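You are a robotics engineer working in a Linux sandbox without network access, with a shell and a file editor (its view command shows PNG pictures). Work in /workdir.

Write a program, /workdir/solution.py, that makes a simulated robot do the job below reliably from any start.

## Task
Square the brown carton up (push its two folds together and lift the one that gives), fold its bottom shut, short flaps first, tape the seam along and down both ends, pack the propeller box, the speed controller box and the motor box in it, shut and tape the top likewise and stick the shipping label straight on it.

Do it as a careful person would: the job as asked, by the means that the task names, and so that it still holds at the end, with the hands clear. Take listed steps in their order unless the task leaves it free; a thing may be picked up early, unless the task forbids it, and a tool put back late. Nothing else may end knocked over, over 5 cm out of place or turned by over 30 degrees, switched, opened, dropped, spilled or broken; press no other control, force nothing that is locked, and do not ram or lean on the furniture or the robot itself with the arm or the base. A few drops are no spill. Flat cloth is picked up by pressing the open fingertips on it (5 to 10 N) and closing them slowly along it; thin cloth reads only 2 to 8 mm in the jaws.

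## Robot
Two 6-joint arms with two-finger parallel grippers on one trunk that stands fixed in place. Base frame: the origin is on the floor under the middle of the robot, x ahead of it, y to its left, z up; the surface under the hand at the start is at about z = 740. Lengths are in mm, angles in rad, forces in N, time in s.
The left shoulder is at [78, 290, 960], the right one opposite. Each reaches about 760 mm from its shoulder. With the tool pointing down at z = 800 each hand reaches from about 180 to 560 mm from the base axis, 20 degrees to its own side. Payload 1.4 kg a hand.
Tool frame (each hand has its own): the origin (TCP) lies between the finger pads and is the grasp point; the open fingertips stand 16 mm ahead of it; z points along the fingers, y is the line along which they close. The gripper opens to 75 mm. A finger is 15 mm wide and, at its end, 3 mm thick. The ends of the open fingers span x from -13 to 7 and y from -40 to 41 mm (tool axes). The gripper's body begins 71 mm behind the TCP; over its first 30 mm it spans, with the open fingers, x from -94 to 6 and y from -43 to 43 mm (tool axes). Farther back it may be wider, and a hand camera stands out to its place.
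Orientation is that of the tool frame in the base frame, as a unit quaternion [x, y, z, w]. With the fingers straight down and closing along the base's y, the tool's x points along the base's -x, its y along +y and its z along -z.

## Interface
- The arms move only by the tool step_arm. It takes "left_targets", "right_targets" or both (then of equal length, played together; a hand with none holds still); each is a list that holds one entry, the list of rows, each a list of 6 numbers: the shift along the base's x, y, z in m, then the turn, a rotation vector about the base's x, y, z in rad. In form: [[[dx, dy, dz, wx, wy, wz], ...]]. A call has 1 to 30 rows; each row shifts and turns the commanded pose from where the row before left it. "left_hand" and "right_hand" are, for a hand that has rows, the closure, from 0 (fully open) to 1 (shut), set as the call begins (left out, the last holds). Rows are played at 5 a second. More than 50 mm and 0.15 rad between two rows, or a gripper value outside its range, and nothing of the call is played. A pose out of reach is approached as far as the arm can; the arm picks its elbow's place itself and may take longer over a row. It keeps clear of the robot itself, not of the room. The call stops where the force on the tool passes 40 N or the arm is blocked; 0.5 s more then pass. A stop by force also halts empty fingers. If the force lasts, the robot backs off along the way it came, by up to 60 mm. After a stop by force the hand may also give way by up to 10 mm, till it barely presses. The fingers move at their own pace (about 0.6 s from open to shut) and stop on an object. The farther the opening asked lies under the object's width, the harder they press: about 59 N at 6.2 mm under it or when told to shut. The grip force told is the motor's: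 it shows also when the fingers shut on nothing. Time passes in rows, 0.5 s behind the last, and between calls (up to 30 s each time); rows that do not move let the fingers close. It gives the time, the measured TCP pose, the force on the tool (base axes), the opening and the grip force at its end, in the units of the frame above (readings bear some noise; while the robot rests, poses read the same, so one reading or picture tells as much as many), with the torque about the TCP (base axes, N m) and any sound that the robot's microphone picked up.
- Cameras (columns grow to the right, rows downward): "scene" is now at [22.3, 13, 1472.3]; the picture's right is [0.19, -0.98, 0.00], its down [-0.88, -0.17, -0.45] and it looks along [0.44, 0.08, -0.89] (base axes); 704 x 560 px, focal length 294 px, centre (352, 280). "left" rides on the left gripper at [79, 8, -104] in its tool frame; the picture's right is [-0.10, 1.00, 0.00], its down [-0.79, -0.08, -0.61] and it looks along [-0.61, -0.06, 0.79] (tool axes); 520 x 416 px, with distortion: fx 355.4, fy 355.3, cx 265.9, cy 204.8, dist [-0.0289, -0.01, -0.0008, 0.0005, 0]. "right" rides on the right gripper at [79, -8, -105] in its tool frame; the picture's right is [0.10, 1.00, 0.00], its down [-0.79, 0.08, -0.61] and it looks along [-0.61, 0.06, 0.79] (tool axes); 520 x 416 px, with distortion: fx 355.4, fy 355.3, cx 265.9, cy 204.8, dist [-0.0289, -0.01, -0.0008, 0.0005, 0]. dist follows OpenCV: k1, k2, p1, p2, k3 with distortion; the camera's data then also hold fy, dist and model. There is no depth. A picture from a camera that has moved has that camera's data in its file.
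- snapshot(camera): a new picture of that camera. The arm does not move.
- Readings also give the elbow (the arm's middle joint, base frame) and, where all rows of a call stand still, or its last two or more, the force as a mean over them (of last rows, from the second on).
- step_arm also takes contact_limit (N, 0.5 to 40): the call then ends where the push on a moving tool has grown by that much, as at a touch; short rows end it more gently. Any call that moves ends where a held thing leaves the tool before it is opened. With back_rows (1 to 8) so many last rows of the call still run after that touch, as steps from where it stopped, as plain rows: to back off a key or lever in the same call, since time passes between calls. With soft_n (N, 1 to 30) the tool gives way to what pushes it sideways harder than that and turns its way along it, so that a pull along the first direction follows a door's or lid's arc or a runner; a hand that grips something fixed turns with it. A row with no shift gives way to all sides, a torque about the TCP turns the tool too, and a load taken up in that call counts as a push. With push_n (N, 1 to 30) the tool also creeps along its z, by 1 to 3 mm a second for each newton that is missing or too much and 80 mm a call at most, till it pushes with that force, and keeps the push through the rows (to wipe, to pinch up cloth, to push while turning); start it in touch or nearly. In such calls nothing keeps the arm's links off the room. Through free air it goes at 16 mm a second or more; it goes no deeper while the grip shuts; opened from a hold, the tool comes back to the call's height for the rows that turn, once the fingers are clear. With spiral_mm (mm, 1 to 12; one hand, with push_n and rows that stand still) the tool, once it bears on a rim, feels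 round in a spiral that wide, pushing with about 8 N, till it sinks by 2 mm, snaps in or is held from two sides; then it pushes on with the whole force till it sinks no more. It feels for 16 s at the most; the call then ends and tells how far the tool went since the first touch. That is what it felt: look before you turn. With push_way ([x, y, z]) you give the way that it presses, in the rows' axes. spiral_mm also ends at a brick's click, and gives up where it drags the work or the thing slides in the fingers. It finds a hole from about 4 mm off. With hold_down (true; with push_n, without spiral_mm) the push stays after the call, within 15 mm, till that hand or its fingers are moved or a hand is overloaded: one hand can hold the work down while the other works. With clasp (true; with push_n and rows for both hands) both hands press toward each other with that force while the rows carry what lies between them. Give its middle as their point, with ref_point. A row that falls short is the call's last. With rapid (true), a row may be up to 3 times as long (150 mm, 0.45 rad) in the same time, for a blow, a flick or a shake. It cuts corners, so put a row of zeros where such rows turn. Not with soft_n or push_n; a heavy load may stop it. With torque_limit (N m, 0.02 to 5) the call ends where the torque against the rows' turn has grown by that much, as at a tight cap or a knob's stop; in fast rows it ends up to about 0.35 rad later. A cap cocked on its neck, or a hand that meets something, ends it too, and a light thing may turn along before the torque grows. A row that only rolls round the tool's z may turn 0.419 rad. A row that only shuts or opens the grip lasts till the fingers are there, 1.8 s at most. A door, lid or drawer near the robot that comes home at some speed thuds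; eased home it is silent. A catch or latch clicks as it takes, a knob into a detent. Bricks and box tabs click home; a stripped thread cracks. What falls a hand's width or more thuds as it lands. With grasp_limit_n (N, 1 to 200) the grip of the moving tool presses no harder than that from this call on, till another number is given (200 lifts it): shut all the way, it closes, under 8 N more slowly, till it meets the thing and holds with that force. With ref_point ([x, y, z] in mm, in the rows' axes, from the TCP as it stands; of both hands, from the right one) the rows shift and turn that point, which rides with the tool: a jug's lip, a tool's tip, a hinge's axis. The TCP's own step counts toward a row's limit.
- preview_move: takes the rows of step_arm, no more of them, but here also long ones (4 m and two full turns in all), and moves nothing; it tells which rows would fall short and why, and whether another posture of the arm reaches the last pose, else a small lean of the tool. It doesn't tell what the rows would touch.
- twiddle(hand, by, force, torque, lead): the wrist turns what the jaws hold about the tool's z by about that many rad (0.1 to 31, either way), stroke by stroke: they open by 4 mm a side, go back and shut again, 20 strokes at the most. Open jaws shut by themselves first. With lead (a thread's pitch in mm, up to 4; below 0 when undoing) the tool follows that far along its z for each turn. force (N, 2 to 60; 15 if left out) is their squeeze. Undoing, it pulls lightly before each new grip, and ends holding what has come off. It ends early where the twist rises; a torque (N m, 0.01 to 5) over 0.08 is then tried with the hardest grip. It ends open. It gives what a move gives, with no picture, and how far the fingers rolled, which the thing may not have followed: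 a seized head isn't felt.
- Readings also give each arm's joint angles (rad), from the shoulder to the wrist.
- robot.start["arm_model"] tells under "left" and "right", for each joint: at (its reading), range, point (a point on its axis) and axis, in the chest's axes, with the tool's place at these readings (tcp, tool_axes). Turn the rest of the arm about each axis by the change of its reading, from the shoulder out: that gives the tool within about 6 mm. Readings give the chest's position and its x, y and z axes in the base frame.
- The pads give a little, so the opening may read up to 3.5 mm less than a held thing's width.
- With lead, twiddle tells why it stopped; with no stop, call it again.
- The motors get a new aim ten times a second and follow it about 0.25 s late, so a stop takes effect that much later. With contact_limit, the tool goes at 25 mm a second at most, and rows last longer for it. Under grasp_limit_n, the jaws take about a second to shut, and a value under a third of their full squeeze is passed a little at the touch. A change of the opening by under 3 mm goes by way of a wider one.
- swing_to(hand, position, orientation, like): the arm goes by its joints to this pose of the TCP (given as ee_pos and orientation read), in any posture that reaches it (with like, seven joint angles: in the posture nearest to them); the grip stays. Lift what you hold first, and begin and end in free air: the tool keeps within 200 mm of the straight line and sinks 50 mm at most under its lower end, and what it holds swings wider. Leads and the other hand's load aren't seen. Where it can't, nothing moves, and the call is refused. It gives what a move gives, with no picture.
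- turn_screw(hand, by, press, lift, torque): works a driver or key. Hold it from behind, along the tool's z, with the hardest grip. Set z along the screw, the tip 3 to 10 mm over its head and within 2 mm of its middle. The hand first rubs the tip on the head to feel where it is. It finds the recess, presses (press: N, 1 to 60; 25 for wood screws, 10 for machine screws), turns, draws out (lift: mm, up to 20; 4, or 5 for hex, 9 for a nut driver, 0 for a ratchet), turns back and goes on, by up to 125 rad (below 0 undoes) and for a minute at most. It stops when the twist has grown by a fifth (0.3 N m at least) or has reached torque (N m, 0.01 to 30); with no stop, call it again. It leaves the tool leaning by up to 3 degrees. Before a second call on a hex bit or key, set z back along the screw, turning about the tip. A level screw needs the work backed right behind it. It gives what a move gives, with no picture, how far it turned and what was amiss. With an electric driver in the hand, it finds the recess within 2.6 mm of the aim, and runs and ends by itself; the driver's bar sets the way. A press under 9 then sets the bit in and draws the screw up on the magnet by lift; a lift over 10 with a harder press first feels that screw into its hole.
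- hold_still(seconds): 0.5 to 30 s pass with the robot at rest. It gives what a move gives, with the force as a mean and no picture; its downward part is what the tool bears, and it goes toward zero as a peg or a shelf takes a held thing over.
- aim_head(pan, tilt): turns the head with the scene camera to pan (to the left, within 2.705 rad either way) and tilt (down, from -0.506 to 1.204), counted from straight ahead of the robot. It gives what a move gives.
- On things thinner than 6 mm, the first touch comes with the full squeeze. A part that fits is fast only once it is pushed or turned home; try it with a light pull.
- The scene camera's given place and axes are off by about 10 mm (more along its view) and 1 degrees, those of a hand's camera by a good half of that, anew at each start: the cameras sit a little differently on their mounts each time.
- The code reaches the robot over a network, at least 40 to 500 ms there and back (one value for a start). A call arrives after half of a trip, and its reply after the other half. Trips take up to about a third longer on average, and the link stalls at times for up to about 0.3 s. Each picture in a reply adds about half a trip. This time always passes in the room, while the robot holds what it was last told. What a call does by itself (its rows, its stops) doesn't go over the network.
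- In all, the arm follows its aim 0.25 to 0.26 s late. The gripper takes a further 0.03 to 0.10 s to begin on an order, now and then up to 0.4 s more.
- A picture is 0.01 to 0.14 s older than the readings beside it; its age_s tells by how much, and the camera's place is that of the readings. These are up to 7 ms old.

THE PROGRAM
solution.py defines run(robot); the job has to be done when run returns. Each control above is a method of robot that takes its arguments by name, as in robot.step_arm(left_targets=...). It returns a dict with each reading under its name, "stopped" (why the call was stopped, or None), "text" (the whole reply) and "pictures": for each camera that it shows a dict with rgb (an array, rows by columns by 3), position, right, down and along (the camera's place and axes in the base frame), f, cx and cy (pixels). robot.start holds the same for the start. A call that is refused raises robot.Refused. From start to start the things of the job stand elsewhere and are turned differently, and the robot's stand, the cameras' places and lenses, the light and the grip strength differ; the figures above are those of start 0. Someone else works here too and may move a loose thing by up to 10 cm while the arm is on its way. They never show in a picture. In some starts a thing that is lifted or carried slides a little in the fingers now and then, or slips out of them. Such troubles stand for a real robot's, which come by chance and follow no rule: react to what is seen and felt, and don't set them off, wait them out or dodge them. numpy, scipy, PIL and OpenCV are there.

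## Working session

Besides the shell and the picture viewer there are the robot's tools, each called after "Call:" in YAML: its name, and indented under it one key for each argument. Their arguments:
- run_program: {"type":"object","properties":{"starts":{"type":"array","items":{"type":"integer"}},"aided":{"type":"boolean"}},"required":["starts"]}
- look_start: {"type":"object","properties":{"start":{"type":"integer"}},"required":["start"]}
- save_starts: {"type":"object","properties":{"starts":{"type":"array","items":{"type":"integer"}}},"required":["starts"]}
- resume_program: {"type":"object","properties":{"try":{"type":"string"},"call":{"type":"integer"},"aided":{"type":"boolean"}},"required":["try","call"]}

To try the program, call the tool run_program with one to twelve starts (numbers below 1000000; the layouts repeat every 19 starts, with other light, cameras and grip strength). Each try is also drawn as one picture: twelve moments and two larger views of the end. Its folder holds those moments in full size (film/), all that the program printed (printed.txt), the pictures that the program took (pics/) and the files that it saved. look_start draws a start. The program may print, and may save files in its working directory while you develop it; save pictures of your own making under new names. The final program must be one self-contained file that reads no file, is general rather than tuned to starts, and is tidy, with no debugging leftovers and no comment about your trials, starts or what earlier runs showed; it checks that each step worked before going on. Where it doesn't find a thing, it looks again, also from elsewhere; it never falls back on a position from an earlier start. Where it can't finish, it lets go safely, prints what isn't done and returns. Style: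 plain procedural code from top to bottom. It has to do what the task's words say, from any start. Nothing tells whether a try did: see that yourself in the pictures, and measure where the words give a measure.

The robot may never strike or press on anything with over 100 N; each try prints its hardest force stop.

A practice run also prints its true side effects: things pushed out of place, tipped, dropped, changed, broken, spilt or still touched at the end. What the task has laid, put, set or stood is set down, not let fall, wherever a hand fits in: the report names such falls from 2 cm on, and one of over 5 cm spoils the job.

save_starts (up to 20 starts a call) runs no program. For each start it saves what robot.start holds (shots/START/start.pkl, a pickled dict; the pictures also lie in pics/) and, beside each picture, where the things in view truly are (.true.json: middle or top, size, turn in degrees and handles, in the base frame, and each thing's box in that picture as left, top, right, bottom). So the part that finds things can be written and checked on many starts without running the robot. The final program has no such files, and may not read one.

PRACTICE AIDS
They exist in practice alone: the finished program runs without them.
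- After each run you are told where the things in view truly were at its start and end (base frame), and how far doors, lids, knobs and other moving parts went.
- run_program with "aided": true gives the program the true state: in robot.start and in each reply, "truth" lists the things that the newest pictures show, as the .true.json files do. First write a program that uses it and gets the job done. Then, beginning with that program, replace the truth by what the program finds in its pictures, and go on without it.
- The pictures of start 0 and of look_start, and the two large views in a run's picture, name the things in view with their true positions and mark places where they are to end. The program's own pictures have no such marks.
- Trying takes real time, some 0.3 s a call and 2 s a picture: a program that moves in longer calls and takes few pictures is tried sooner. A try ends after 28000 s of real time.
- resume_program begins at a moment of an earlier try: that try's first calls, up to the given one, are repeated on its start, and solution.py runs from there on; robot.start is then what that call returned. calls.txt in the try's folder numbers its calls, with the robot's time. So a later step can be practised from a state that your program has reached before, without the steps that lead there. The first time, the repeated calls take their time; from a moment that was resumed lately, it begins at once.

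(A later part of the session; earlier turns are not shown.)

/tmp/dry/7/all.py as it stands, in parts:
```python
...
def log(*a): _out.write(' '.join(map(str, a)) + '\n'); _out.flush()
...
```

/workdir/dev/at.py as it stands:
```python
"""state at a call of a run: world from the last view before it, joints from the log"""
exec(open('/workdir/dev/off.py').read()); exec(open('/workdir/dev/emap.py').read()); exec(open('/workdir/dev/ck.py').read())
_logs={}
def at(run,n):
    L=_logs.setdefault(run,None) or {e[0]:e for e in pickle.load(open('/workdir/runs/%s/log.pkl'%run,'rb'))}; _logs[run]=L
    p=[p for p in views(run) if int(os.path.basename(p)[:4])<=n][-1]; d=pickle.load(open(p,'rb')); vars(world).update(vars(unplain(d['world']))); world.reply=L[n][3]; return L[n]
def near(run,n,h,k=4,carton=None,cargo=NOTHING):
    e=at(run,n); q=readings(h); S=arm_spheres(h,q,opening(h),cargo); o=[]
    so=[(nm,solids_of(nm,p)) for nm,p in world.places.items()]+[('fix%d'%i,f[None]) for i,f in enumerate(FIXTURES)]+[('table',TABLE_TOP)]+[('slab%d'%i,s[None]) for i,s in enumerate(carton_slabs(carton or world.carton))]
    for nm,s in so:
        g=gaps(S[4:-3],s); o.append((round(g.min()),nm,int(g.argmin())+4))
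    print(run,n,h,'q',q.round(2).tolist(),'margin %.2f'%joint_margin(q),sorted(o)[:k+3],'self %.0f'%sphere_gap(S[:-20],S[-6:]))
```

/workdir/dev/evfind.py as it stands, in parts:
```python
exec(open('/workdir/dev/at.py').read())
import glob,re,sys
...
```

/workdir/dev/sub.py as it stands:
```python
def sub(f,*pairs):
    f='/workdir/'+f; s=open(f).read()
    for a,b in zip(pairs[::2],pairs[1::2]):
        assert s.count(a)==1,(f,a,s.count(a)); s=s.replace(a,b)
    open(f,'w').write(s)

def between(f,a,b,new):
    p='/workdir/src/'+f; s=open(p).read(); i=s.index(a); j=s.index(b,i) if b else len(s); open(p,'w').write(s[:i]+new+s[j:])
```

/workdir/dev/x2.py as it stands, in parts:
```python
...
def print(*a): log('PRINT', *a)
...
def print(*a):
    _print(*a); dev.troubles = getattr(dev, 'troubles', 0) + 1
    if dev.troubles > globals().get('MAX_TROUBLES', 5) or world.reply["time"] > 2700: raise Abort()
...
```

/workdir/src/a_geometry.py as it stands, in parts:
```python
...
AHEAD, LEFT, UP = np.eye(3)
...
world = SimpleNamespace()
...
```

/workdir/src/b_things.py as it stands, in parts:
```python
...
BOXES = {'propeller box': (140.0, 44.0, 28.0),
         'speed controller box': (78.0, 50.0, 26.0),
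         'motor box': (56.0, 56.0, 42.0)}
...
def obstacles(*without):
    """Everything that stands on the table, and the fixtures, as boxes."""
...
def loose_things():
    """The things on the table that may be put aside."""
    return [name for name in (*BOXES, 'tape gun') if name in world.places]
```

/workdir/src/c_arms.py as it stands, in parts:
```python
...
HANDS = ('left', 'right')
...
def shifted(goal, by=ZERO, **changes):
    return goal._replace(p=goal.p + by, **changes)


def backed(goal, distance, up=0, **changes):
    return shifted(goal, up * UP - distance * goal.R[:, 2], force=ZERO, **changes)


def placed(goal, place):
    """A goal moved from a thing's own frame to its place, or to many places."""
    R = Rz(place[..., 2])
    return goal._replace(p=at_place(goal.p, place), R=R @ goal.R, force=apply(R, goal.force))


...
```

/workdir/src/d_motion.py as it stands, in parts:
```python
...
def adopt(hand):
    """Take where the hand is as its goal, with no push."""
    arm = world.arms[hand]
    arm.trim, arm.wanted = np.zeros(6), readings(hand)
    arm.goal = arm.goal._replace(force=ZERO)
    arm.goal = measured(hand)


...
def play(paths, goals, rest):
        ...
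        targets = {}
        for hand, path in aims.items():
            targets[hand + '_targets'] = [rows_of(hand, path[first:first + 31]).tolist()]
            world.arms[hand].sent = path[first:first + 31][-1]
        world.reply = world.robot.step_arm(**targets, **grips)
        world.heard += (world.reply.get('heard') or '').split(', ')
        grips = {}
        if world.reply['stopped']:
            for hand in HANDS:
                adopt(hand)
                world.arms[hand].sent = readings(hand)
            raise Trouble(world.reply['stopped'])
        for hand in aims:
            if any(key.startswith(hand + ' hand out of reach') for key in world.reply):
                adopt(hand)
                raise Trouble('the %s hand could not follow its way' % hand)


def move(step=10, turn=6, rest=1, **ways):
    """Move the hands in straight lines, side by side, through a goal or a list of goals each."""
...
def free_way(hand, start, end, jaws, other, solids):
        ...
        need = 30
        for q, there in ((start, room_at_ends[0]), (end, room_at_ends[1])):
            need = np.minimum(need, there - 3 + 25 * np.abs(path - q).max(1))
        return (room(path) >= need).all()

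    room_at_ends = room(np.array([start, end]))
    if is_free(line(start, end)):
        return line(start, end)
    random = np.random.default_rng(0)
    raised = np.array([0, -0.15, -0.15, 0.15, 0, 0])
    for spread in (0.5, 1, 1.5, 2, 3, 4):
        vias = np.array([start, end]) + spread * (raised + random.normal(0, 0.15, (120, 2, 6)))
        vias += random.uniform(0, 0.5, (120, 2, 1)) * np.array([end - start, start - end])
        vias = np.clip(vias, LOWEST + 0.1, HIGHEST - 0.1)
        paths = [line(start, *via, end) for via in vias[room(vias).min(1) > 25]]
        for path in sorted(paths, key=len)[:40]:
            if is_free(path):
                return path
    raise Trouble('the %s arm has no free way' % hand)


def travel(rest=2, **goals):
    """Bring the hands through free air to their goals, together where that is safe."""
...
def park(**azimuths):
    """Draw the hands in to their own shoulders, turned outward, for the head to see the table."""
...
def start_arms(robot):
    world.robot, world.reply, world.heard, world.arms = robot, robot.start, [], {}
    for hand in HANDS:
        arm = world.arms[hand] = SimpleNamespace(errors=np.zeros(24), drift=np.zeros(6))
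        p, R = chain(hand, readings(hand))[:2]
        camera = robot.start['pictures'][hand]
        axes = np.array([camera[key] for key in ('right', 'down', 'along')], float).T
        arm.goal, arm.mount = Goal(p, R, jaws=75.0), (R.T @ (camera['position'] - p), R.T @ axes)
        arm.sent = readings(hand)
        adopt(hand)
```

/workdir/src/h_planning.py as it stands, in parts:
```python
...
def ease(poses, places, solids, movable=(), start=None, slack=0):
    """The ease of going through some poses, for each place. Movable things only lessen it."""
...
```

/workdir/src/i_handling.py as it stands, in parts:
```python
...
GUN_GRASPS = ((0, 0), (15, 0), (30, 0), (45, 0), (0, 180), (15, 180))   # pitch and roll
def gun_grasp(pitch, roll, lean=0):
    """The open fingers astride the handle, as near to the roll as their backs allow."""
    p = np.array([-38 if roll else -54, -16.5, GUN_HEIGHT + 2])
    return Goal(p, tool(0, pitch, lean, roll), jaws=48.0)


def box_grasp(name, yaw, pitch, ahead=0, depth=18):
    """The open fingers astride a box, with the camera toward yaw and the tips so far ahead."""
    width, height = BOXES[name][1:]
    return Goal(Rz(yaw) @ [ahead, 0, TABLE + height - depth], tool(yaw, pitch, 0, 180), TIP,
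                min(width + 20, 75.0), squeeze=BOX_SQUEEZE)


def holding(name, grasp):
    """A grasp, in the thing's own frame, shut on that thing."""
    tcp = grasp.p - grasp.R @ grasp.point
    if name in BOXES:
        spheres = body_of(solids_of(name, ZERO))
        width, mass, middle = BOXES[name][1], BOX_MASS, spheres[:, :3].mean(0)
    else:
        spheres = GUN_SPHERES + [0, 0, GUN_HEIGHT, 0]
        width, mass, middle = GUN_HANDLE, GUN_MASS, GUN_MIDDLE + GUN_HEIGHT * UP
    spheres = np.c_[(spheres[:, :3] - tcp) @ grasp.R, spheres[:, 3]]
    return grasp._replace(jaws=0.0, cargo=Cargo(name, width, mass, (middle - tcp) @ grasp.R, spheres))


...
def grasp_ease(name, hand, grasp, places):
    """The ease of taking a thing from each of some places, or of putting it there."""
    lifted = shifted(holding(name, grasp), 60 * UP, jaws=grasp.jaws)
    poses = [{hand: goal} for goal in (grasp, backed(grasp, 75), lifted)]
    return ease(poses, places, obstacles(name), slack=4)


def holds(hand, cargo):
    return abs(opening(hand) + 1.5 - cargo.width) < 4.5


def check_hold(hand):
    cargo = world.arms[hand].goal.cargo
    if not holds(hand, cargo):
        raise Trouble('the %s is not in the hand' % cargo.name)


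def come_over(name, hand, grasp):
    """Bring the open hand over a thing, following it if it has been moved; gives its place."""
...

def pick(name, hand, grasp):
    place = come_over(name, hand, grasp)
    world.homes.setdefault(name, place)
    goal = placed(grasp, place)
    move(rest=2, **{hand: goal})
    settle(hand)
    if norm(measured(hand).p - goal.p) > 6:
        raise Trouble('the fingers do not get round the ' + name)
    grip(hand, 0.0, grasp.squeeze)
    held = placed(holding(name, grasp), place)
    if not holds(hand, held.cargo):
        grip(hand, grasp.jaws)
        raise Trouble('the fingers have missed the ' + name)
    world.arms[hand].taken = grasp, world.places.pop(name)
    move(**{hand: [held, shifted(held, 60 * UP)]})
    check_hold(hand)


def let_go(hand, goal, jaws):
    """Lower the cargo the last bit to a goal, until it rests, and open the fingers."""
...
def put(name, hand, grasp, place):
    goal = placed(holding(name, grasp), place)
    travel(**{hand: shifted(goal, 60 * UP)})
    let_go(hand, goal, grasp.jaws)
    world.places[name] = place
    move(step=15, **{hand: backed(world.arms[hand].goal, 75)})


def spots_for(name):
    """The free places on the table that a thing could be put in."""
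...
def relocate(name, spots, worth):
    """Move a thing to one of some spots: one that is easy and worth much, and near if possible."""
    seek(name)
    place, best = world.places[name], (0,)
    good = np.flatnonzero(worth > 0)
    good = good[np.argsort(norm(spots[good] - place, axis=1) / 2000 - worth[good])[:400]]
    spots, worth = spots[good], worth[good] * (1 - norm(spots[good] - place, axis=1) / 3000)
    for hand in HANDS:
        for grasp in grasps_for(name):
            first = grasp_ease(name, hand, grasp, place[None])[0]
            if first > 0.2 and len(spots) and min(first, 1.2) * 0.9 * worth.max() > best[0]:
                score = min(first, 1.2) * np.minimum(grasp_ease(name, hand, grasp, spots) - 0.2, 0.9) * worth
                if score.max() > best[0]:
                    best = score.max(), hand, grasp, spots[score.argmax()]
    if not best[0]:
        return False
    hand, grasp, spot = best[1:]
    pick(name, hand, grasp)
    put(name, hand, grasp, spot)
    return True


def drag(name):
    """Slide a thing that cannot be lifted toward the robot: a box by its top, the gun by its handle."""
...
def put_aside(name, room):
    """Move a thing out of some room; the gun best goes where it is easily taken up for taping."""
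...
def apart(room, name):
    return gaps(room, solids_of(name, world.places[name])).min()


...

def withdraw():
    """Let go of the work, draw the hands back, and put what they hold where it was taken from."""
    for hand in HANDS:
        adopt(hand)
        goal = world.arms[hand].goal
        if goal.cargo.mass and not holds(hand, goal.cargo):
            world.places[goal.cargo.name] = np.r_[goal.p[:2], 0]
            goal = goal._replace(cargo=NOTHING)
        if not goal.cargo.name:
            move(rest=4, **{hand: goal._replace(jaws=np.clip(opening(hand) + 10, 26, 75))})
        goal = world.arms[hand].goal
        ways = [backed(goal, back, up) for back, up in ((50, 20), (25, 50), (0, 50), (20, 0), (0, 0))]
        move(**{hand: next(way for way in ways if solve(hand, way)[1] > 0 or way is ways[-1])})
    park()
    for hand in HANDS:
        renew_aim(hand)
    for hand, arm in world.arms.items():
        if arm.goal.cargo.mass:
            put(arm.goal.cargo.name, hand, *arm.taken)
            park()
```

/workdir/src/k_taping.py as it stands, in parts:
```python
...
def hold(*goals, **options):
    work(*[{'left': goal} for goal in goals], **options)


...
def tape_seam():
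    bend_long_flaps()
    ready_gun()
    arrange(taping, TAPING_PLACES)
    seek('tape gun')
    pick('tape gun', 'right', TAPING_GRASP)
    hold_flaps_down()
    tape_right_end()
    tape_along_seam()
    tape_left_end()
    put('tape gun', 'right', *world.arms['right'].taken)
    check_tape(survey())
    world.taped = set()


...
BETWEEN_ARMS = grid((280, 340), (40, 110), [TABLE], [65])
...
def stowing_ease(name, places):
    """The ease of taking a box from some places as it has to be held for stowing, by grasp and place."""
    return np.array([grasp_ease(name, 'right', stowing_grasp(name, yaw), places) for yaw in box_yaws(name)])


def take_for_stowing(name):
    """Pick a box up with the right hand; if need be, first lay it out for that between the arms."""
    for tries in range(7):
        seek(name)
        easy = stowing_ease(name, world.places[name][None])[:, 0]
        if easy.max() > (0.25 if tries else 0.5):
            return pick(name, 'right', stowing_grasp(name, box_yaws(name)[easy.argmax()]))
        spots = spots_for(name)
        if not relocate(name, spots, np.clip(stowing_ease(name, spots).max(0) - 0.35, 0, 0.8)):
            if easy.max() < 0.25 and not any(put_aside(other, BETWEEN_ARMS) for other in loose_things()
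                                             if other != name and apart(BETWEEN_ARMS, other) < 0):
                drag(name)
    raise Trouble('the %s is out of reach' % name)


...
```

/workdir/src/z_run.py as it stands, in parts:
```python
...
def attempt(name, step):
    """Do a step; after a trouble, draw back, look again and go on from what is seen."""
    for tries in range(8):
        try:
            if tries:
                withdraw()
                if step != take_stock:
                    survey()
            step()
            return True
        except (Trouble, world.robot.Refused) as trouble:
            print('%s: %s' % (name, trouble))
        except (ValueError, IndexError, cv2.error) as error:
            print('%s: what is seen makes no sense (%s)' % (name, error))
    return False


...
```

```bash
cd /workdir && cat > /tmp/ed.py <<'E'
exec(open('/workdir/dev/sub.py').read())
sub('src/i_handling.py',
'''    """The ease of taking a thing from each of some places, or of putting it there."""
    lifted = shifted(holding(name, grasp), 60 * UP, jaws=grasp.jaws)
    poses = [{hand: goal} for goal in (grasp, backed(grasp, 75), lifted)]
    return ease(poses, places, obstacles(name), slack=4)
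''',
'''    """The ease of taking a thing from some places or of putting it there; less where that has failed."""
    lifted = shifted(holding(name, grasp), 60 * UP, jaws=grasp.jaws)
    poses = [{hand: goal} for goal in (grasp, backed(grasp, 75), lifted)]
    easy, goals = ease(poses, places, obstacles(name), slack=4), placed(grasp, places)
    for failed in world.arms[hand].failed:
        alike = (norm(goals.p - failed.p, axis=1) < 25) & (norm(goals.R - failed.R, axis=(1, 2)) < 0.5)
        easy[alike] = 0.35 * np.minimum(easy[alike], 1)
    return easy
''',
'''def pick(name, hand, grasp):
    place = come_over(name, hand, grasp)
''',
'''def pick(name, hand, grasp):
    arm = world.arms[hand]
    arm.failed.append(placed(grasp, world.places[name]))   # until it has worked
    place = come_over(name, hand, grasp)
''',
'''    world.arms[hand].taken = grasp, world.places.pop(name)
    move(**{hand: [held, shifted(held, 60 * UP)]})
    check_hold(hand)
''',
'''    arm.taken = grasp, world.places.pop(name)
    move(**{hand: [held, shifted(held, 60 * UP)]})
    check_hold(hand)
    arm.failed.pop()
''',
'''    goal = placed(holding(name, grasp), place)
    travel(**{hand: shifted(goal, 60 * UP)})
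    let_go(hand, goal, grasp.jaws)
    world.places[name] = place
    move(step=15, **{hand: backed(world.arms[hand].goal, 75)})
''',
'''    arm, goal = world.arms[hand], placed(holding(name, grasp), place)
    arm.failed.append(goal)
    travel(**{hand: shifted(goal, 60 * UP)})
    let_go(hand, goal, grasp.jaws)
    world.places[name] = place
    move(step=15, **{hand: backed(arm.goal, 75)})
    arm.failed.pop()
''',
'''    if name in BOXES:
        aheads = [ahead for ahead in (0, -15, 15, -30, 30, -45, 45) if abs(ahead) < BOXES[name][0] / 2 - 20]
        return [box_grasp(name, yaw, pitch, ahead) for ahead in aheads
                for yaw in box_yaws(name) for pitch in (0, -15, 15, -30, 30)]
    return [gun_grasp(pitch, roll) for pitch, roll in GUN_GRASPS]


def relocate(name, spots, worth):
''',
'''    """The ways to hold a thing. The camera has to see most of a box, and the hand to clear its rear end."""
    if name not in BOXES:
        return [gun_grasp(pitch, roll) for pitch, roll in GUN_GRASPS]
    half = BOXES[name][0] / 2
    return [box_grasp(name, yaw, pitch, ahead) for ahead in (0, 15, -15, 30, 45, -30)
            for yaw in box_yaws(name) for pitch in (0, -15, 15, -30, 30)
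            if abs(ahead) < half - 20 and (pitch < 30 or half + ahead < 58)]


def relocate(name, spots, worth, least=0.2):
''',
'''            if first > 0.2 and len(spots) and min(first, 1.2) * 0.9 * worth.max() > best[0]:
                score = min(first, 1.2) * np.minimum(grasp_ease(name, hand, grasp, spots) - 0.2, 0.9) * worth
''',
'''            if first > least and len(spots) and min(first, 1.2) * 0.9 * worth.max() > best[0]:
                last = grasp_ease(name, hand, grasp, spots)
                score = min(first, 1.2) * np.minimum(last - least, 0.9) * worth
''',
'''def withdraw():
    """Let go of the work, draw the hands back, and put what they hold where it was taken from."""
    for hand in HANDS:
        adopt(hand)
        goal = world.arms[hand].goal
        if goal.cargo.mass and not holds(hand, goal.cargo):
            world.places[goal.cargo.name] = np.r_[goal.p[:2], 0]
''',
'''def put_down(hand):
    """Put what a hand holds where it was taken from or, if that is too hard, on a free spot near by."""
    name, (grasp, taken) = world.arms[hand].goal.cargo.name, world.arms[hand].taken
    spots = np.vstack([taken, spots_for(name)])
    easy = np.minimum(grasp_ease(name, hand, grasp, spots), 1) - norm(spots - taken, axis=1) / 2000
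    put(name, hand, grasp, taken if easy[0] > 0.2 else spots[easy.argmax()])


def withdraw():
    """Let go of the work, draw the hands back, and put down what they hold."""
    for hand in HANDS:
        adopt(hand)
        goal = world.arms[hand].goal
        if goal.cargo.mass and not holds(hand, goal.cargo):   # a slip is no fault of the hand's pose
            world.places[goal.cargo.name], world.arms[hand].failed = np.r_[goal.p[:2], 0], []
''',
'''    for hand, arm in world.arms.items():
        if arm.goal.cargo.mass:
            put(arm.goal.cargo.name, hand, *arm.taken)
            park()''',
'''    for hand in HANDS:
        if world.arms[hand].goal.cargo.mass:
            put_down(hand)
            park()''')
sub('src/k_taping.py',
'''        if not relocate(name, spots, np.clip(stowing_ease(name, spots).max(0) - 0.35, 0, 0.8)):
            if easy.max() < 0.25 and not any(put_aside(other, BETWEEN_ARMS) for other in loose_things()
                                             if other != name and apart(BETWEEN_ARMS, other) < 0):
                drag(name)
''',
'''        worth = np.clip(stowing_ease(name, spots).max(0) - 0.35, 0, 0.8)
        if not relocate(name, spots, worth, least=0.5) and easy.max() <= 0.25:
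            crowding = [other for other in loose_things() if other != name and apart(BETWEEN_ARMS, other) < 0]
            if not (any(put_aside(other, BETWEEN_ARMS) for other in crowding) or relocate(name, spots, worth)):
                drag(name)
''',
'''    put('tape gun', 'right', *world.arms['right'].taken)
''','''    put_down('right')
''')
sub('src/d_motion.py',
'''    random = np.random.default_rng(0)
''','',
'spread * (raised + random.normal(0, 0.15, (120, 2, 6)))','spread * (raised + world.random.normal(0, 0.15, (120, 2, 6)))',
'vias += random.uniform','vias += world.random.uniform',
'''    world.robot, world.reply, world.heard, world.arms = robot, robot.start, [], {}
''','''    world.robot, world.reply, world.heard, world.arms = robot, robot.start, [], {}
    world.random = np.random.default_rng(0)
''',
'SimpleNamespace(errors=np.zeros(24), drift=np.zeros(6))','SimpleNamespace(errors=np.zeros(24), drift=np.zeros(6), failed=[])')
sub('src/z_run.py',
'''    for tries in range(8):
        try:
            if tries:
                withdraw()
                if step != take_stock:
''','''    for arm in world.arms.values():
        arm.failed = []
    for tries in range(8):
        try:
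            if tries:
                withdraw()
                if step not in (take_stock, withdraw):
''',
'''    try:
        withdraw()
    except (Trouble, robot.Refused) as trouble:
        print('The hands are not drawn back: %s' % trouble)''',
'''    if not attempt('draw the hands back', withdraw):
        print('Not done: draw the hands back')''')
E
python3 /tmp/ed.py; awk 'length>110{print FILENAME": "FNR": "length}' src/*.py; cat dev/overlay.py dev/x2.py | head -150; cat dev/ck.py
```

```text
src/k_taping.py: 250: 111

# ================================================================== DEV OVERLAY
import pickle, os, traceback, time as _time, copy, sys
np.set_printoptions(precision=1, suppress=True, linewidth=200)
_out = open('out.txt', 'w')
def log(*a): _out.write(' '.join(map(str, a)) + '\n'); _out.flush()
dev = SimpleNamespace(n=0, truth={}, seen={}, log=[], views=0, dry=False)
class Recorder:
    def __init__(s, robot): s.robot = robot; s.start = robot.start; s.Refused = robot.Refused
    def __getattr__(s, name):
        def call(**kw):
            r = getattr(s.robot, name)(**kw); dev.n += 1
            if name == 'snapshot': dev.seen = {t['name']: t for t in r.get('truth', [])}; dev.truth.update(dev.seen)
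            if r.get('heard'): log('      HEARD', r['heard'])
            for l in r.get('text', '').split('\n'):
                if 'out of reach' in l or 'leant' in l or l.startswith('stopped'): log('      !!', l.replace('out of reach, approached as far as the arm can', '')[:160])
            dev.log.append((dev.n, name, kw, {k: v for k, v in r.items() if k != 'pictures'}, {h: (a.sent.copy(), a.wanted.copy(), a.drift.copy(), a.trim.copy(), a.goal.cargo.name) for h, a in world.arms.items()}))
            return r
        return call
def plain(x):
    if isinstance(x, tuple) and hasattr(x, '_fields'): return {'_t': type(x).__name__, **{k: plain(v) for k, v in x._asdict().items()}}
    if isinstance(x, SimpleNamespace): return {'_t': 'SimpleNamespace', **{k: plain(v) for k, v in vars(x).items() if k not in ('robot',)}}
    if isinstance(x, dict): return {k: plain(v) for k, v in x.items() if k not in ('pictures',)}
    if isinstance(x, list): return [plain(v) for v in x]
    if isinstance(x, tuple): return tuple(plain(v) for v in x)
    return x
def unplain(x):
    if isinstance(x, list): return [unplain(v) for v in x]
    if isinstance(x, tuple): return tuple(unplain(v) for v in x)
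    if isinstance(x, dict):
        d = {k: unplain(v) for k, v in x.items() if k != '_t'}
        return globals()[x['_t']](**d) if '_t' in x else d
    return x
_take = take
def take(camera):
    v = _take(camera); os.makedirs('views', exist_ok=True); dev.views += 1; v.n = dev.n
    if not dev.dry:
        d = {k: x for k, x in vars(v).items() if k in ('camera', 'read_p', 'read_R', 'f', 'centre', 'dist', 'arms', 'q', 'load', 'p', 'R', 'n')}
        pickle.dump({'view': d, 'png': cv2.imencode('.png', v.rgb)[1], 'truth': dev.seen, 'world': plain(world)}, open('views/%04d_%s.pkl' % (dev.n, camera), 'wb'))
    return v
def felt(h):
    a = world.arms[h]; q = readings(h); links = chain(h, q)
    t = STIFFNESS * (a.sent - q - a.trim - (FRICTION + LOAD_FRICTION * np.abs(joint_load(h, q, a.goal))) * a.drift) - outer_torques(links, a.goal._replace(force=ZERO))
    A = np.array([torques(links, links[0] + links[1] @ a.goal.point, e) for e in np.eye(3)]).T; w = 1 / np.array([.3, 1.2, 1.2, .2, .2, .2])
    return np.linalg.lstsq(A * w[:, None], t * w, rcond=None)[0]
_play = play
def play(paths, goals, rest):
    try: _play(paths, goals, rest)
    finally:
        f = sys._getframe(1)
        while f.f_code.co_name in ('move', 'run', 'travel', 'grip', '<lambda>') and f.f_back: f = f.f_back
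        for h in paths:
            g, m = goals[h], measured(h)
            log('%4d %4.0f %s' % (dev.n, world.reply['time'], f.f_code.co_name[:12]), h[0], g.p.round(0), 'e', m.p - g.p, rotvec(m.R @ g.R.T) / DEG, 'F', felt(h), 'w%.0f' % opening(h))
def dump(): pickle.dump(dev.log, open('log.pkl', 'wb'))
def true_place(name):
    t = dev.truth.get({'tape gun': 'red tape gun', 'leaflet': 'carton leaflet'}.get(name, name))
    if not t: return None
    p = np.array([*t['centre'][:2], t['yaw']], float)
    if name in ('label feeder', 'leaflet'): p[2] = wrap(p[2] + 90)
    if name == 'leaflet': p[:2] -= (Rz(p[2]) @ [96.5, 0, 0])[:2]
    return p
WALLS = ('front', 'right', 'back', 'left')
PARTS = [w + ' wall' for w in WALLS] + [w + ' ' + e + ' flap' for e in ('bottom', 'top') for w in WALLS]
def true_carton(truth, guess):
    idx, cs, wall, flaps, known = [], [], guess.wall, np.array(guess.flaps, float), np.zeros(8, bool)
    for i, n in enumerate(PARTS):
        t = truth.get('brown carton' + (' ' + n if i else ''))
        if t:
            idx.append(i); cs.append(t['centre'])
            if i > 3: flaps[i - 4] = t['now']; known[i - 4] = True
            elif i: wall = 180 - t['now'] if i == 2 else t['now']
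    if len(idx) < 2: return None, known, 0
    c = guess._replace(wall=wall, flaps=flaps); s = carton_slabs(c._replace(place=np.zeros(3))).mean(1)[idx]
    r = least_squares(lambda x: (at_place(s, x) - cs).ravel(), np.array(guess.place, float))
    return c._replace(place=r.x), known, np.abs(r.fun).max()


def fmt(c): return 'T%d %s wall %.0f flaps %s' % (c.turns, np.round(c.place, 1), c.wall, np.round(c.flaps).astype(int))
def print(*a): log('PRINT', *a)
_survey = survey
def survey():
    v = _survey(); log('%4d    SEEN' % dev.n, fmt(world.carton), 'q', np.array(world.quality))
    if dev.dry: return v
    c, known, res = true_carton(dev.truth_carton, world.carton)
    if c: log('        TRUE', fmt(c), 'known', ''.join('01'[int(k)] for k in known), 'res %.1f' % res, 'err', world.carton.place - c.place)
    return v
_take2 = take
def take(camera):
    v = _take2(camera)
    if camera == 'scene': dev.truth_carton = dev.seen
    return v
_find = find
def find(view, name, near=None, least=0.35):
    p = _find(view, name, near, least); t = true_place(name) if {'tape gun': 'red tape gun', 'leaflet': 'carton leaflet'}.get(name, name) in dev.seen else None
    if not dev.dry and (sys._getframe(1).f_code.co_name != 'survey' or p is None or (t is not None and has_moved(p, t, 90))):
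        log('%4d    FIND' % dev.n, view.camera, name, p, 'q %.2f' % np.ravel(world.quality)[0], 'err', None if p is None or t is None else np.r_[(p - t)[:2], wrap(p[2] - t[2])])
    return p
def traced(name):
    f = globals()[name]
    def g(*a, **k):
        log('%4d  >> %s' % (dev.n, name), *[x.__name__ if callable(x) else x for x in a if isinstance(x, (str, int, float)) or callable(x) or (isinstance(x, np.ndarray) and x.shape == (3,))])
        r = f(*a, **k)
        if r is not None: log('      << %s' % name, r)
        return r
    globals()[name] = g
for _n in ('drag', 'arrange', 'carry', 'pick', 'put', 'relocate', 'put_aside', 'withdraw', 'hold_flaps_down'): traced(_n)
_lic = lies_in_carton
def lies_in_carton(name, view):
    r = _lic(name, view); log('      CHECK in carton', name, r, '%.4f' % world.quality); return r
_ws = white_share
def white_share(view, solid):
    r = _ws(view, solid); log('      CHECK white %.2f' % r); return r
_loc = label_on_carton
def label_on_carton(view):
    r = _loc(view); log('      CHECK label', r, [(n, t['centre'], t['yaw']) for n, t in dev.seen.items() if 'label' in n and 'feeder' not in n], world.carton.place); return r
_job_ease = job_ease
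def job_ease(job, places, start=None):
    e = _job_ease(job, places, start); log('      ease max %.2f at %s, n>0.7: %d of %d' % (e.max(), places[e.argmax()], (e > .7).sum(), len(e))); return e
_print = print
class Abort(BaseException): pass
def print(*a):
    _print(*a); dev.troubles = getattr(dev, 'troubles', 0) + 1
    if dev.troubles > globals().get('MAX_TROUBLES', 5) or world.reply["time"] > 2700: raise Abort()
def checkpoint(k):
    if dev.dry: return
    world.reply = world.robot.hold_still(seconds=0.5); os.makedirs('ckpt', exist_ok=True)
    pickle.dump({'world': plain(world), 'k': k, 'truth': dev.truth}, open('ckpt/%02d_%04d_%.1f.pkl' % (k, dev.n, world.reply['time']), 'wb'))
    log('CHECKPOINT step %d call %d' % (k, dev.n))
def restore(path, robot):
    d = pickle.load(open(path, 'rb')); vars(world).update(vars(unplain(d['world']))); world.robot = robot; dev.truth = d['truth']; dev.n = int(os.path.basename(path).split('_')[1])
    log('RESUMED', path); return d['k']
def run(robot):
    import glob
    robot = Recorder(robot); world.arms = {}; first = 0
    try:
        if dev.dry: first = restore(dev.dry, robot)
        elif robot.start['time'] > 1:
            def miss(p): r = pickle.load(open(p, 'rb'))['world']['reply']; return sum(np.abs(np.array(r[h + '_joint angles']) - robot.start[h + '_joint angles']).sum() for h in HANDS) + abs(r['time'] - robot.start['time']) / 100
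            paths = [p for p in glob.glob('/workdir/runs/*/ckpt/*.pkl') if abs(float(p[:-4].split('_')[-1]) - robot.start['time']) < 3]
            first = restore(min(sorted(paths)[::-1], key=miss), robot)
        else: dev.truth = {t['name']: t for t in robot.start.get('truth', [])}; start(robot)
        for k, (name, step) in list(enumerate(STEPS))[first:]:
            if k > first: checkpoint(k)
            if k >= STOP: break
            log('STEP', k, name, 'cpu %.0f' % _time.process_time())
            if not attempt(name, step): log('GAVE UP', name); withdraw(); break
        else: withdraw(); log('ALL DONE')
    except Abort: log('ABORTED')
    except Exception: log(traceback.format_exc())
"""exec after off.py and emap.py: load a checkpoint"""
def ck(run,k):
    p=sorted(glob.glob('/workdir/runs/%s/ckpt/%02d_*.pkl'%(run,k)))[0]; d=pickle.load(open(p,'rb')); vars(world).update(vars(unplain(d['world']))); dev.truth=d['truth']; return p
def parts(job,title,xs,ys,yaws,start=None):
    P=grid(xs,ys,yaws); R=[r.max(0).reshape(len(xs),len(ys),len(yaws)) for r in rate(job,P,start)]
    for n,e in enumerate(R+[np.min(R,0)]):
        print(title,'part',n if n<len(R) else 'ALL',' y:',ys[0],'..',ys[-1],'yaws',list(yaws))
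        for i in range(len(xs))[::-1]: print(xs[i],' '+'  '.join(''.join('.' if v<0 else '%d'%min(9,v*5) for v in e[i,:,k]) for k in range(len(yaws))))
import builtins; print=builtins.print
```

```bash
cd /workdir && cat > /tmp/ed.py <<'E'
exec(open('/workdir/dev/sub.py').read())
sub('src/k_taping.py',
'''    put_down('right')
''','''    put('tape gun', 'right', *world.arms['right'].taken)
''',
'''            crowding = [other for other in loose_things() if other != name and apart(BETWEEN_ARMS, other) < 0]
            if not (any(put_aside(other, BETWEEN_ARMS) for other in crowding) or relocate(name, spots, worth)):
''','''            others = [other for other in loose_things() if other != name and apart(BETWEEN_ARMS, other) < 0]
            if not (any(put_aside(other, BETWEEN_ARMS) for other in others) or relocate(name, spots, worth)):
''')
sub('dev/x2.py',"    log('RESUMED', path);","    vars(world).setdefault('random', np.random.default_rng(0)); [vars(a).setdefault('failed', []) for a in world.arms.values()]\n    log('RESUMED', path);")
sub('dev/at.py',"world.reply=L[n][3];","world.reply=L[n][3]; vars(world).setdefault('random', np.random.default_rng(0)); [vars(a).setdefault('failed', []) for a in world.arms.values()];")
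open('dev/x2.py','a').write('''
_pick0, _put0 = pick, put
def pick(name, hand, grasp):
    log('      GRASP', name, hand, 'ease %.2f' % grasp_ease(name, hand, grasp, world.places[name][None])[0], world.places[name].round(), grasp.p.round(), grasp.R[:, 2].round(1)); return _pick0(name, hand, grasp)
def put(name, hand, grasp, place):
    log('      PLACE', name, hand, 'ease %.2f' % grasp_ease(name, hand, grasp, place[None])[0], place.round()); return _put0(name, hand, grasp, place)
''')
E
python3 /tmp/ed.py; awk 'length>110{print FILENAME": "FNR": "length}' src/*.py; tail -12 dev/x2.py; (dev/dall.sh 3 6 13 14 7 10 16 > /tmp/d3.txt 2>&1; cat /tmp/d3.txt; grep -h "GRASP\|PLACE" /tmp/dry/{6,13,14,7,10,16}/out.txt | grep -v gun)
```

```text
            if not attempt(name, step): log('GAVE UP', name); withdraw(); break
        else: withdraw(); log('ALL DONE')
    except Abort: log('ABORTED')
    except Exception: log(traceback.format_exc())
    log('END time %.0f calls %d cpu %.0f' % (world.reply['time'], dev.n, _time.process_time()))
    if not dev.dry: dump()

_pick0, _put0 = pick, put
def pick(name, hand, grasp):
    log('      GRASP', name, hand, 'ease %.2f' % grasp_ease(name, hand, grasp, world.places[name][None])[0], world.places[name].round(), grasp.p.round(), grasp.R[:, 2].round(1)); return _pick0(name, hand, grasp)
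def put(name, hand, grasp, place):
    log('      PLACE', name, hand, 'ease %.2f' % grasp_ease(name, hand, grasp, place[None])[0], place.round()); return _put0(name, hand, grasp, place)
13 OK cpu 107 sim 1188 calls 393 views 60 carries 10 picks 10 ['l-label feeder -6', 'l-label feeder -7', 'l-label feeder 3']
6 OK cpu 126 sim 1246 calls 412 views 61 carries 12 picks 10 ['l-fix -0', 'l-fix 2', 'l-label feeder -12', 'l-label feeder -7', 'l-label feeder 0']
14 OK cpu 124 sim 1262 calls 415 views 66 carries 10 picks 12 ['l-label feeder -5', 'l-label feeder -7', 'l-label feeder 3', 'l-label feeder 5']
7 OK cpu 118 sim 1245 calls 409 views 59 carries 12 picks 10 ['l-label feeder -6', 'l-label feeder -7', 'l-label feeder 3']
16 OK cpu 99 sim 1232 calls 402 views 60 carries 11 picks 10 ['arms 10', 'l-label feeder -5', 'l-label feeder -7', 'l-label feeder 4']
10 OK cpu 118 sim 1212 calls 398 views 57 carries 12 picks 9 ['l-label feeder -10', 'l-label feeder -6', 'l-label feeder 1', 'r-label feeder 1']
      GRASP propeller box right ease 0.64 [ 245.  144. -178.] [-15.   0. 750.] [ 0.  0. -1.]
      PLACE propeller box right ease 1.45 [245. -25.  80.]
      GRASP propeller box right ease 1.15 [245. -25.  80.] [-10.   0. 754.] [-0.1  0.  -1. ]
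      GRASP speed controller box left ease 1.30 [414. 236.  -4.] [-15.   0. 748.] [ 0.3 -0.  -1. ]
      PLACE speed controller box left ease 1.45 [270. 175. -60.]
      GRASP speed controller box right ease 1.30 [270. 175. -60.] [ 22.   0. 754.] [-0.3  0.  -1. ]
      GRASP motor box left ease 1.45 [ 306.  309. -148.] [  0.   0. 764.] [ 0.3  0.  -1. ]
      PLACE motor box left ease 1.45 [ 245.  150. -140.]
      GRASP motor box right ease 1.21 [ 245.  150. -140.] [  0.  13. 770.] [ 0.  0. -1.]
      GRASP speed controller box left ease 1.45 [349. 105.  49.] [-15.   0. 748.] [-0.3  0.  -1. ]
      PLACE speed controller box left ease 1.28 [445. 200. 120.]
      GRASP propeller box left ease 1.45 [278. 204.  -5.] [  0.   0. 750.] [-0.3  0.  -1. ]
      PLACE propeller box left ease 1.45 [295. 125. -20.]
      GRASP propeller box right ease 1.45 [295. 125. -20.] [ 10.   0. 754.] [ 0.1  0.  -1. ]
      GRASP speed controller box left ease 1.45 [445. 200. 120.] [  0.   0. 748.] [-0.3  0.  -1. ]
      PLACE speed controller box left ease 1.45 [345. 150. 100.]
      GRASP speed controller box right ease 1.41 [345. 150. 100.] [-22.   0. 754.] [ 0.3 -0.  -1. ]
      GRASP motor box right ease 1.45 [240. -21. 166.] [ -0. -13. 770.] [ 0.  0. -1.]
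      GRASP motor box left ease 1.45 [344. -13.  53.] [  0.   0. 764.] [ 0.  0. -1.]
      PLACE motor box left ease 1.45 [320. 225.   0.]
      GRASP speed controller box left ease 1.21 [389. 152.  54.] [-15.   0. 748.] [ 0.3 -0.  -1. ]
      PLACE speed controller box left ease 1.45 [445. 225.  60.]
      GRASP propeller box left ease 0.43 [496.  69.  72.] [ 30.  -0. 750.] [-0.5  0.  -0.9]
      PLACE propeller box left ease 0.85 [345.  25.  80.]
      GRASP propeller box right ease 1.03 [345.  25.  80.] [-10.   0. 754.] [-0.1  0.  -1. ]
      GRASP speed controller box left ease 1.45 [445. 225.  60.] [  0.   0. 748.] [ 0.  0. -1.]
      PLACE speed controller box left ease 1.45 [395. 125.  60.]
      GRASP speed controller box right ease 1.45 [395. 125.  60.] [-22.   0. 754.] [ 0.3 -0.  -1. ]
      GRASP motor box left ease 1.45 [320. 225.   0.] [  0.   0. 764.] [ 0.  0. -1.]
      PLACE motor box left ease 1.45 [345. 100. -20.]
      GRASP motor box right ease 1.45 [345. 100. -20.] [-13.   0. 770.] [ 0.  0. -1.]
      GRASP propeller box left ease 0.96 [365.   5. -93.] [-45.   0. 750.] [ 0.5 -0.  -0.9]
      PLACE propeller box left ease 1.41 [470. 125.   0.]
      GRASP motor box left ease 1.45 [234. -67.  27.] [  0.   0. 764.] [-0.5  0.  -0.9]
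      PLACE motor box left ease 1.45 [245.  25.  20.]
      GRASP propeller box right ease 0.88 [470. 125.   0.] [-45.   0. 750.] [ 0.5 -0.  -0.9]
      PLACE propeller box right ease 1.45 [ 520. -175.  100.]
      GRASP propeller box right ease 1.45 [ 520. -175.  100.] [ 10.   0. 754.] [ 0.1  0.  -1. ]
      GRASP speed controller box right ease 0.68 [335. 151. 175.] [ 22.   0. 754.] [-0.3  0.  -1. ]
      GRASP motor box right ease 0.85 [245.  25.  20.] [ 13.  -0. 770.] [ 0.  0. -1.]
      GRASP propeller box right ease 0.37 [369.  12. -87.] [ 30.  -0. 750.] [-0.5  0.  -0.9]
      PLACE propeller box right ease 1.25 [320. 225. -60.]
      GRASP propeller box right ease 1.25 [320. 225. -60.] [ 30.  -0. 750.] [-0.5  0.  -0.9]
      PLACE propeller box right ease 1.41 [ 545. -250. -100.]
      GRASP propeller box right ease 1.45 [ 545. -250. -100.] [-10.   0. 754.] [-0.1  0.  -1. ]
      GRASP speed controller box right ease 0.86 [240. 165.  73.] [-22.   0. 754.] [ 0.3 -0.  -1. ]
      GRASP motor box right ease 1.45 [291.  59.  96.] [ -0. -13. 770.] [ 0.  0. -1.]
      GRASP speed controller box left ease 1.45 [346. -17.  61.] [  0.   0. 748.] [ 0.3  0.  -1. ]
      PLACE speed controller box left ease 1.45 [345.  50.  20.]
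      GRASP propeller box right ease 1.45 [ 390.  176. -154.] [ 30.   0. 750.] [-0.5  0.  -0.9]
      PLACE propeller box right ease 1.28 [ 545. -300. -100.]
      GRASP propeller box right ease 1.09 [ 545. -300. -100.] [-10.   0. 754.] [-0.1  0.  -1. ]
      GRASP speed controller box right ease 1.19 [345.  50.  20.] [-22.   0. 754.] [ 0.3 -0.  -1. ]
      GRASP motor box left ease 1.45 [568. 182. -75.] [  0.   0. 764.] [ 0.5 -0.  -0.9]
      PLACE motor box left ease 1.45 [370.  75. -20.]
      GRASP motor box right ease 1.42 [370.  75. -20.] [-13.   0. 770.] [ 0.  0. -1.]
```

```bash
cd /workdir && cat runs/060_start109/printed.txt; ls runs/060_start109/pics | head -80 | tr '\n' ' '; grep -n "FIND\|>> \|PRINT" runs/061_start109/out.txt | sed -n 14,50p | cut -c1-170; sed -n 110,135p src/e_vision.py
```

```text
make room: the propeller box is not where it was seen
make room: the propeller box is not where it was seen
make room: the propeller box is not where it was seen
make room: the propeller box is not where it was seen
make room: the propeller box is not where it was seen
make room: stopped in row 8 (left hand): the held thing left the tool; the commanded pose is now the measured one
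square the carton up: the hands do not hold the carton
000_left.json 000_left.png 000_right.json 000_right.png 000_scene.json 000_scene.png 003_scene.json 003_scene.png 004_scene.json 004_scene.png 005_scene.json 005_scene.png 006_scene.json 006_scene.png 007_scene.json 007_scene.png 008_scene.json 008_scene.png 009_scene.json 009_scene.png 012_left.json 012_left.png 014_left.json 014_left.png 017_left.json 017_left.png 019_left.json 019_left.png 022_left.json 022_left.png 024_left.json 024_left.png 027_left.json 027_left.png 029_left.json 029_left.png 032_left.json 032_left.png 034_left.json 034_left.png 037_left.json 037_left.png 039_left.json 039_left.png 043_right.json 043_right.png 046_right.json 046_right.png 048_right.json 048_right.png 051_right.json 051_right.png 054_right.json 054_right.png 056_right.json 056_right.png 059_right.json 059_right.png 061_right.json 061_right.png 064_right.json 064_right.png 066_right.json 066_right.png 070_right.json 070_right.png 073_right.json 073_right.png 075_scene.json 075_scene.png 078_scene.json 078_scene.png 079_scene.json 079_scene.png 080_scene.json 080_scene.png 081_scene.json 081_scene.png 082_scene.json 082_scene.png 55:  69  >> relocate propeller box
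56:  70    FIND scene propeller box [481.2  70.9  71. ] q 0.86 err [-14.8   1.9  -1. ]
57:  70  >> pick propeller box left
59:  72    FIND left propeller box [482.6  71.9  71.1] q 0.81 err [-13.4   2.9  -0.9]
66:  78  >> put propeller box left [470. 125.  60.]
77:  86  >> put_aside motor box
78:  86  >> relocate motor box
80:  88    FIND scene motor box [332.7 -11.   54. ] q 0.80 err [-11.3   2.    1. ]
81:  88  >> pick motor box left
83:  90    FIND left motor box [329.9  -8.5  52.1] q 0.92 err [-14.1   4.5  -0.9]
88:  94  >> put motor box left [320. 225.  60.]
97: 100  >> put_aside tape gun
98: 100  >> relocate tape gun
100: 102    FIND scene tape gun [ 469.9 -588.4   23.8] q 0.83 err [-14.1   3.6   0.8]
101: 102  >> pick tape gun right
103: 104    FIND right tape gun [ 473.3 -587.5   24. ] q 0.91 err [-10.7   4.5   1. ]
109: 109  >> put tape gun right [ 475. -645.   20.]
120: 118    FIND scene propeller box [469.6 123.6  59.8] q 0.89 err [-13.4   2.6  -0.2]
121: 118    FIND scene speed controller box [376.5 153.4  53.9] q 0.82 err [-12.5   1.4  -0.1]
122: 118    FIND scene motor box [320.5 223.8  60.6] q 0.84 err [-12.5   0.8  -0.4]
123: 118    FIND scene tape gun [ 475.9 -640.    20.1] q 0.61 err [-13.1   5.    0.1]
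128: 119  >> arrange squaring
132: 119  >> carry squaring
150:PRINT square the carton up: the hands do not hold the carton
151: 128  >> withdraw
158: 136    FIND scene propeller box [469.6 123.2  60.2] q 0.88 err [-13.4   2.2   0.2]
159: 136    FIND scene speed controller box [376.8 153.4  54. ] q 0.81 err [-12.2   1.4   0. ]
160: 136    FIND scene motor box [320.7 224.   60.5] q 0.84 err [-12.3   1.   -0.5]
161: 136    FIND scene tape gun [ 474.6 -641.3   19.6] q 0.61 err [-14.4   3.7  -0.4]
164: 136  >> arrange squaring
168: 136  >> carry squaring
197: 152    FIND scene propeller box [469.6 123.5  59.8] q 0.89 err [-13.4   2.5  -0.2]
198: 152    FIND scene speed controller box [376.8 153.4  54. ] q 0.81 err [-12.2   1.4   0. ]
199: 152    FIND scene motor box [320.7 224.1  60.1] q 0.84 err [-12.3   1.1  -0.9]
200: 152    FIND scene tape gun [ 475.5 -641.    19.2] q 0.59 err [-13.5   4.   -0.8]
241: 177    FIND scene propeller box [469.8 123.5  59.9] q 0.89 err [-13.2   2.5  -0.1]
242: 177    FIND scene speed controller box [376.8 153.4  54. ] q 0.81 err [-12.2   1.4   0. ]
              for i in order if stats[i, 4] > 20]
    return [p[:2] for p, low in places if 150 < low[0] < 950 and -950 < low[1] < 520][:count]


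def scorer(view, marks, around, reach, size=220):
    """A function that sums the evidence under solids, less their holes, near some points."""
    uv = project(view, (around.reshape(-1, 1, 3) + reach * (2 * CUBE - 1) * [1, 1, 0]).reshape(-1, 3))
    low, high = np.maximum(uv.min(0), 0), np.minimum(uv.max(0), marks.shape[::-1])
    scale = size / max(*(high - low), 10)
    patch = cv2.warpAffine(cv2.GaussianBlur(marks, (0, 0), 0.8), scale * np.c_[np.eye(2), -low], (size, size))

    def score(solids, holes=()):
        mask = np.zeros((size, size), np.uint8)
        for value, parts in ((1, solids), (0, holes)):
            for part in parts:
                paint(mask, (project(view, part) - low) * scale, value)
        return float(cv2.mean(patch, mask)[0] * cv2.countNonZero(mask)) / scale ** 2
    return score


def climb(score, x, steps, halvings=5):
    """The nearest peak of a score, by a pattern search."""
    x, steps = np.array(x, float), np.diag(np.array(steps, float))
    best = score(x)
    for _ in range(halvings):
        for _ in range(12):
```

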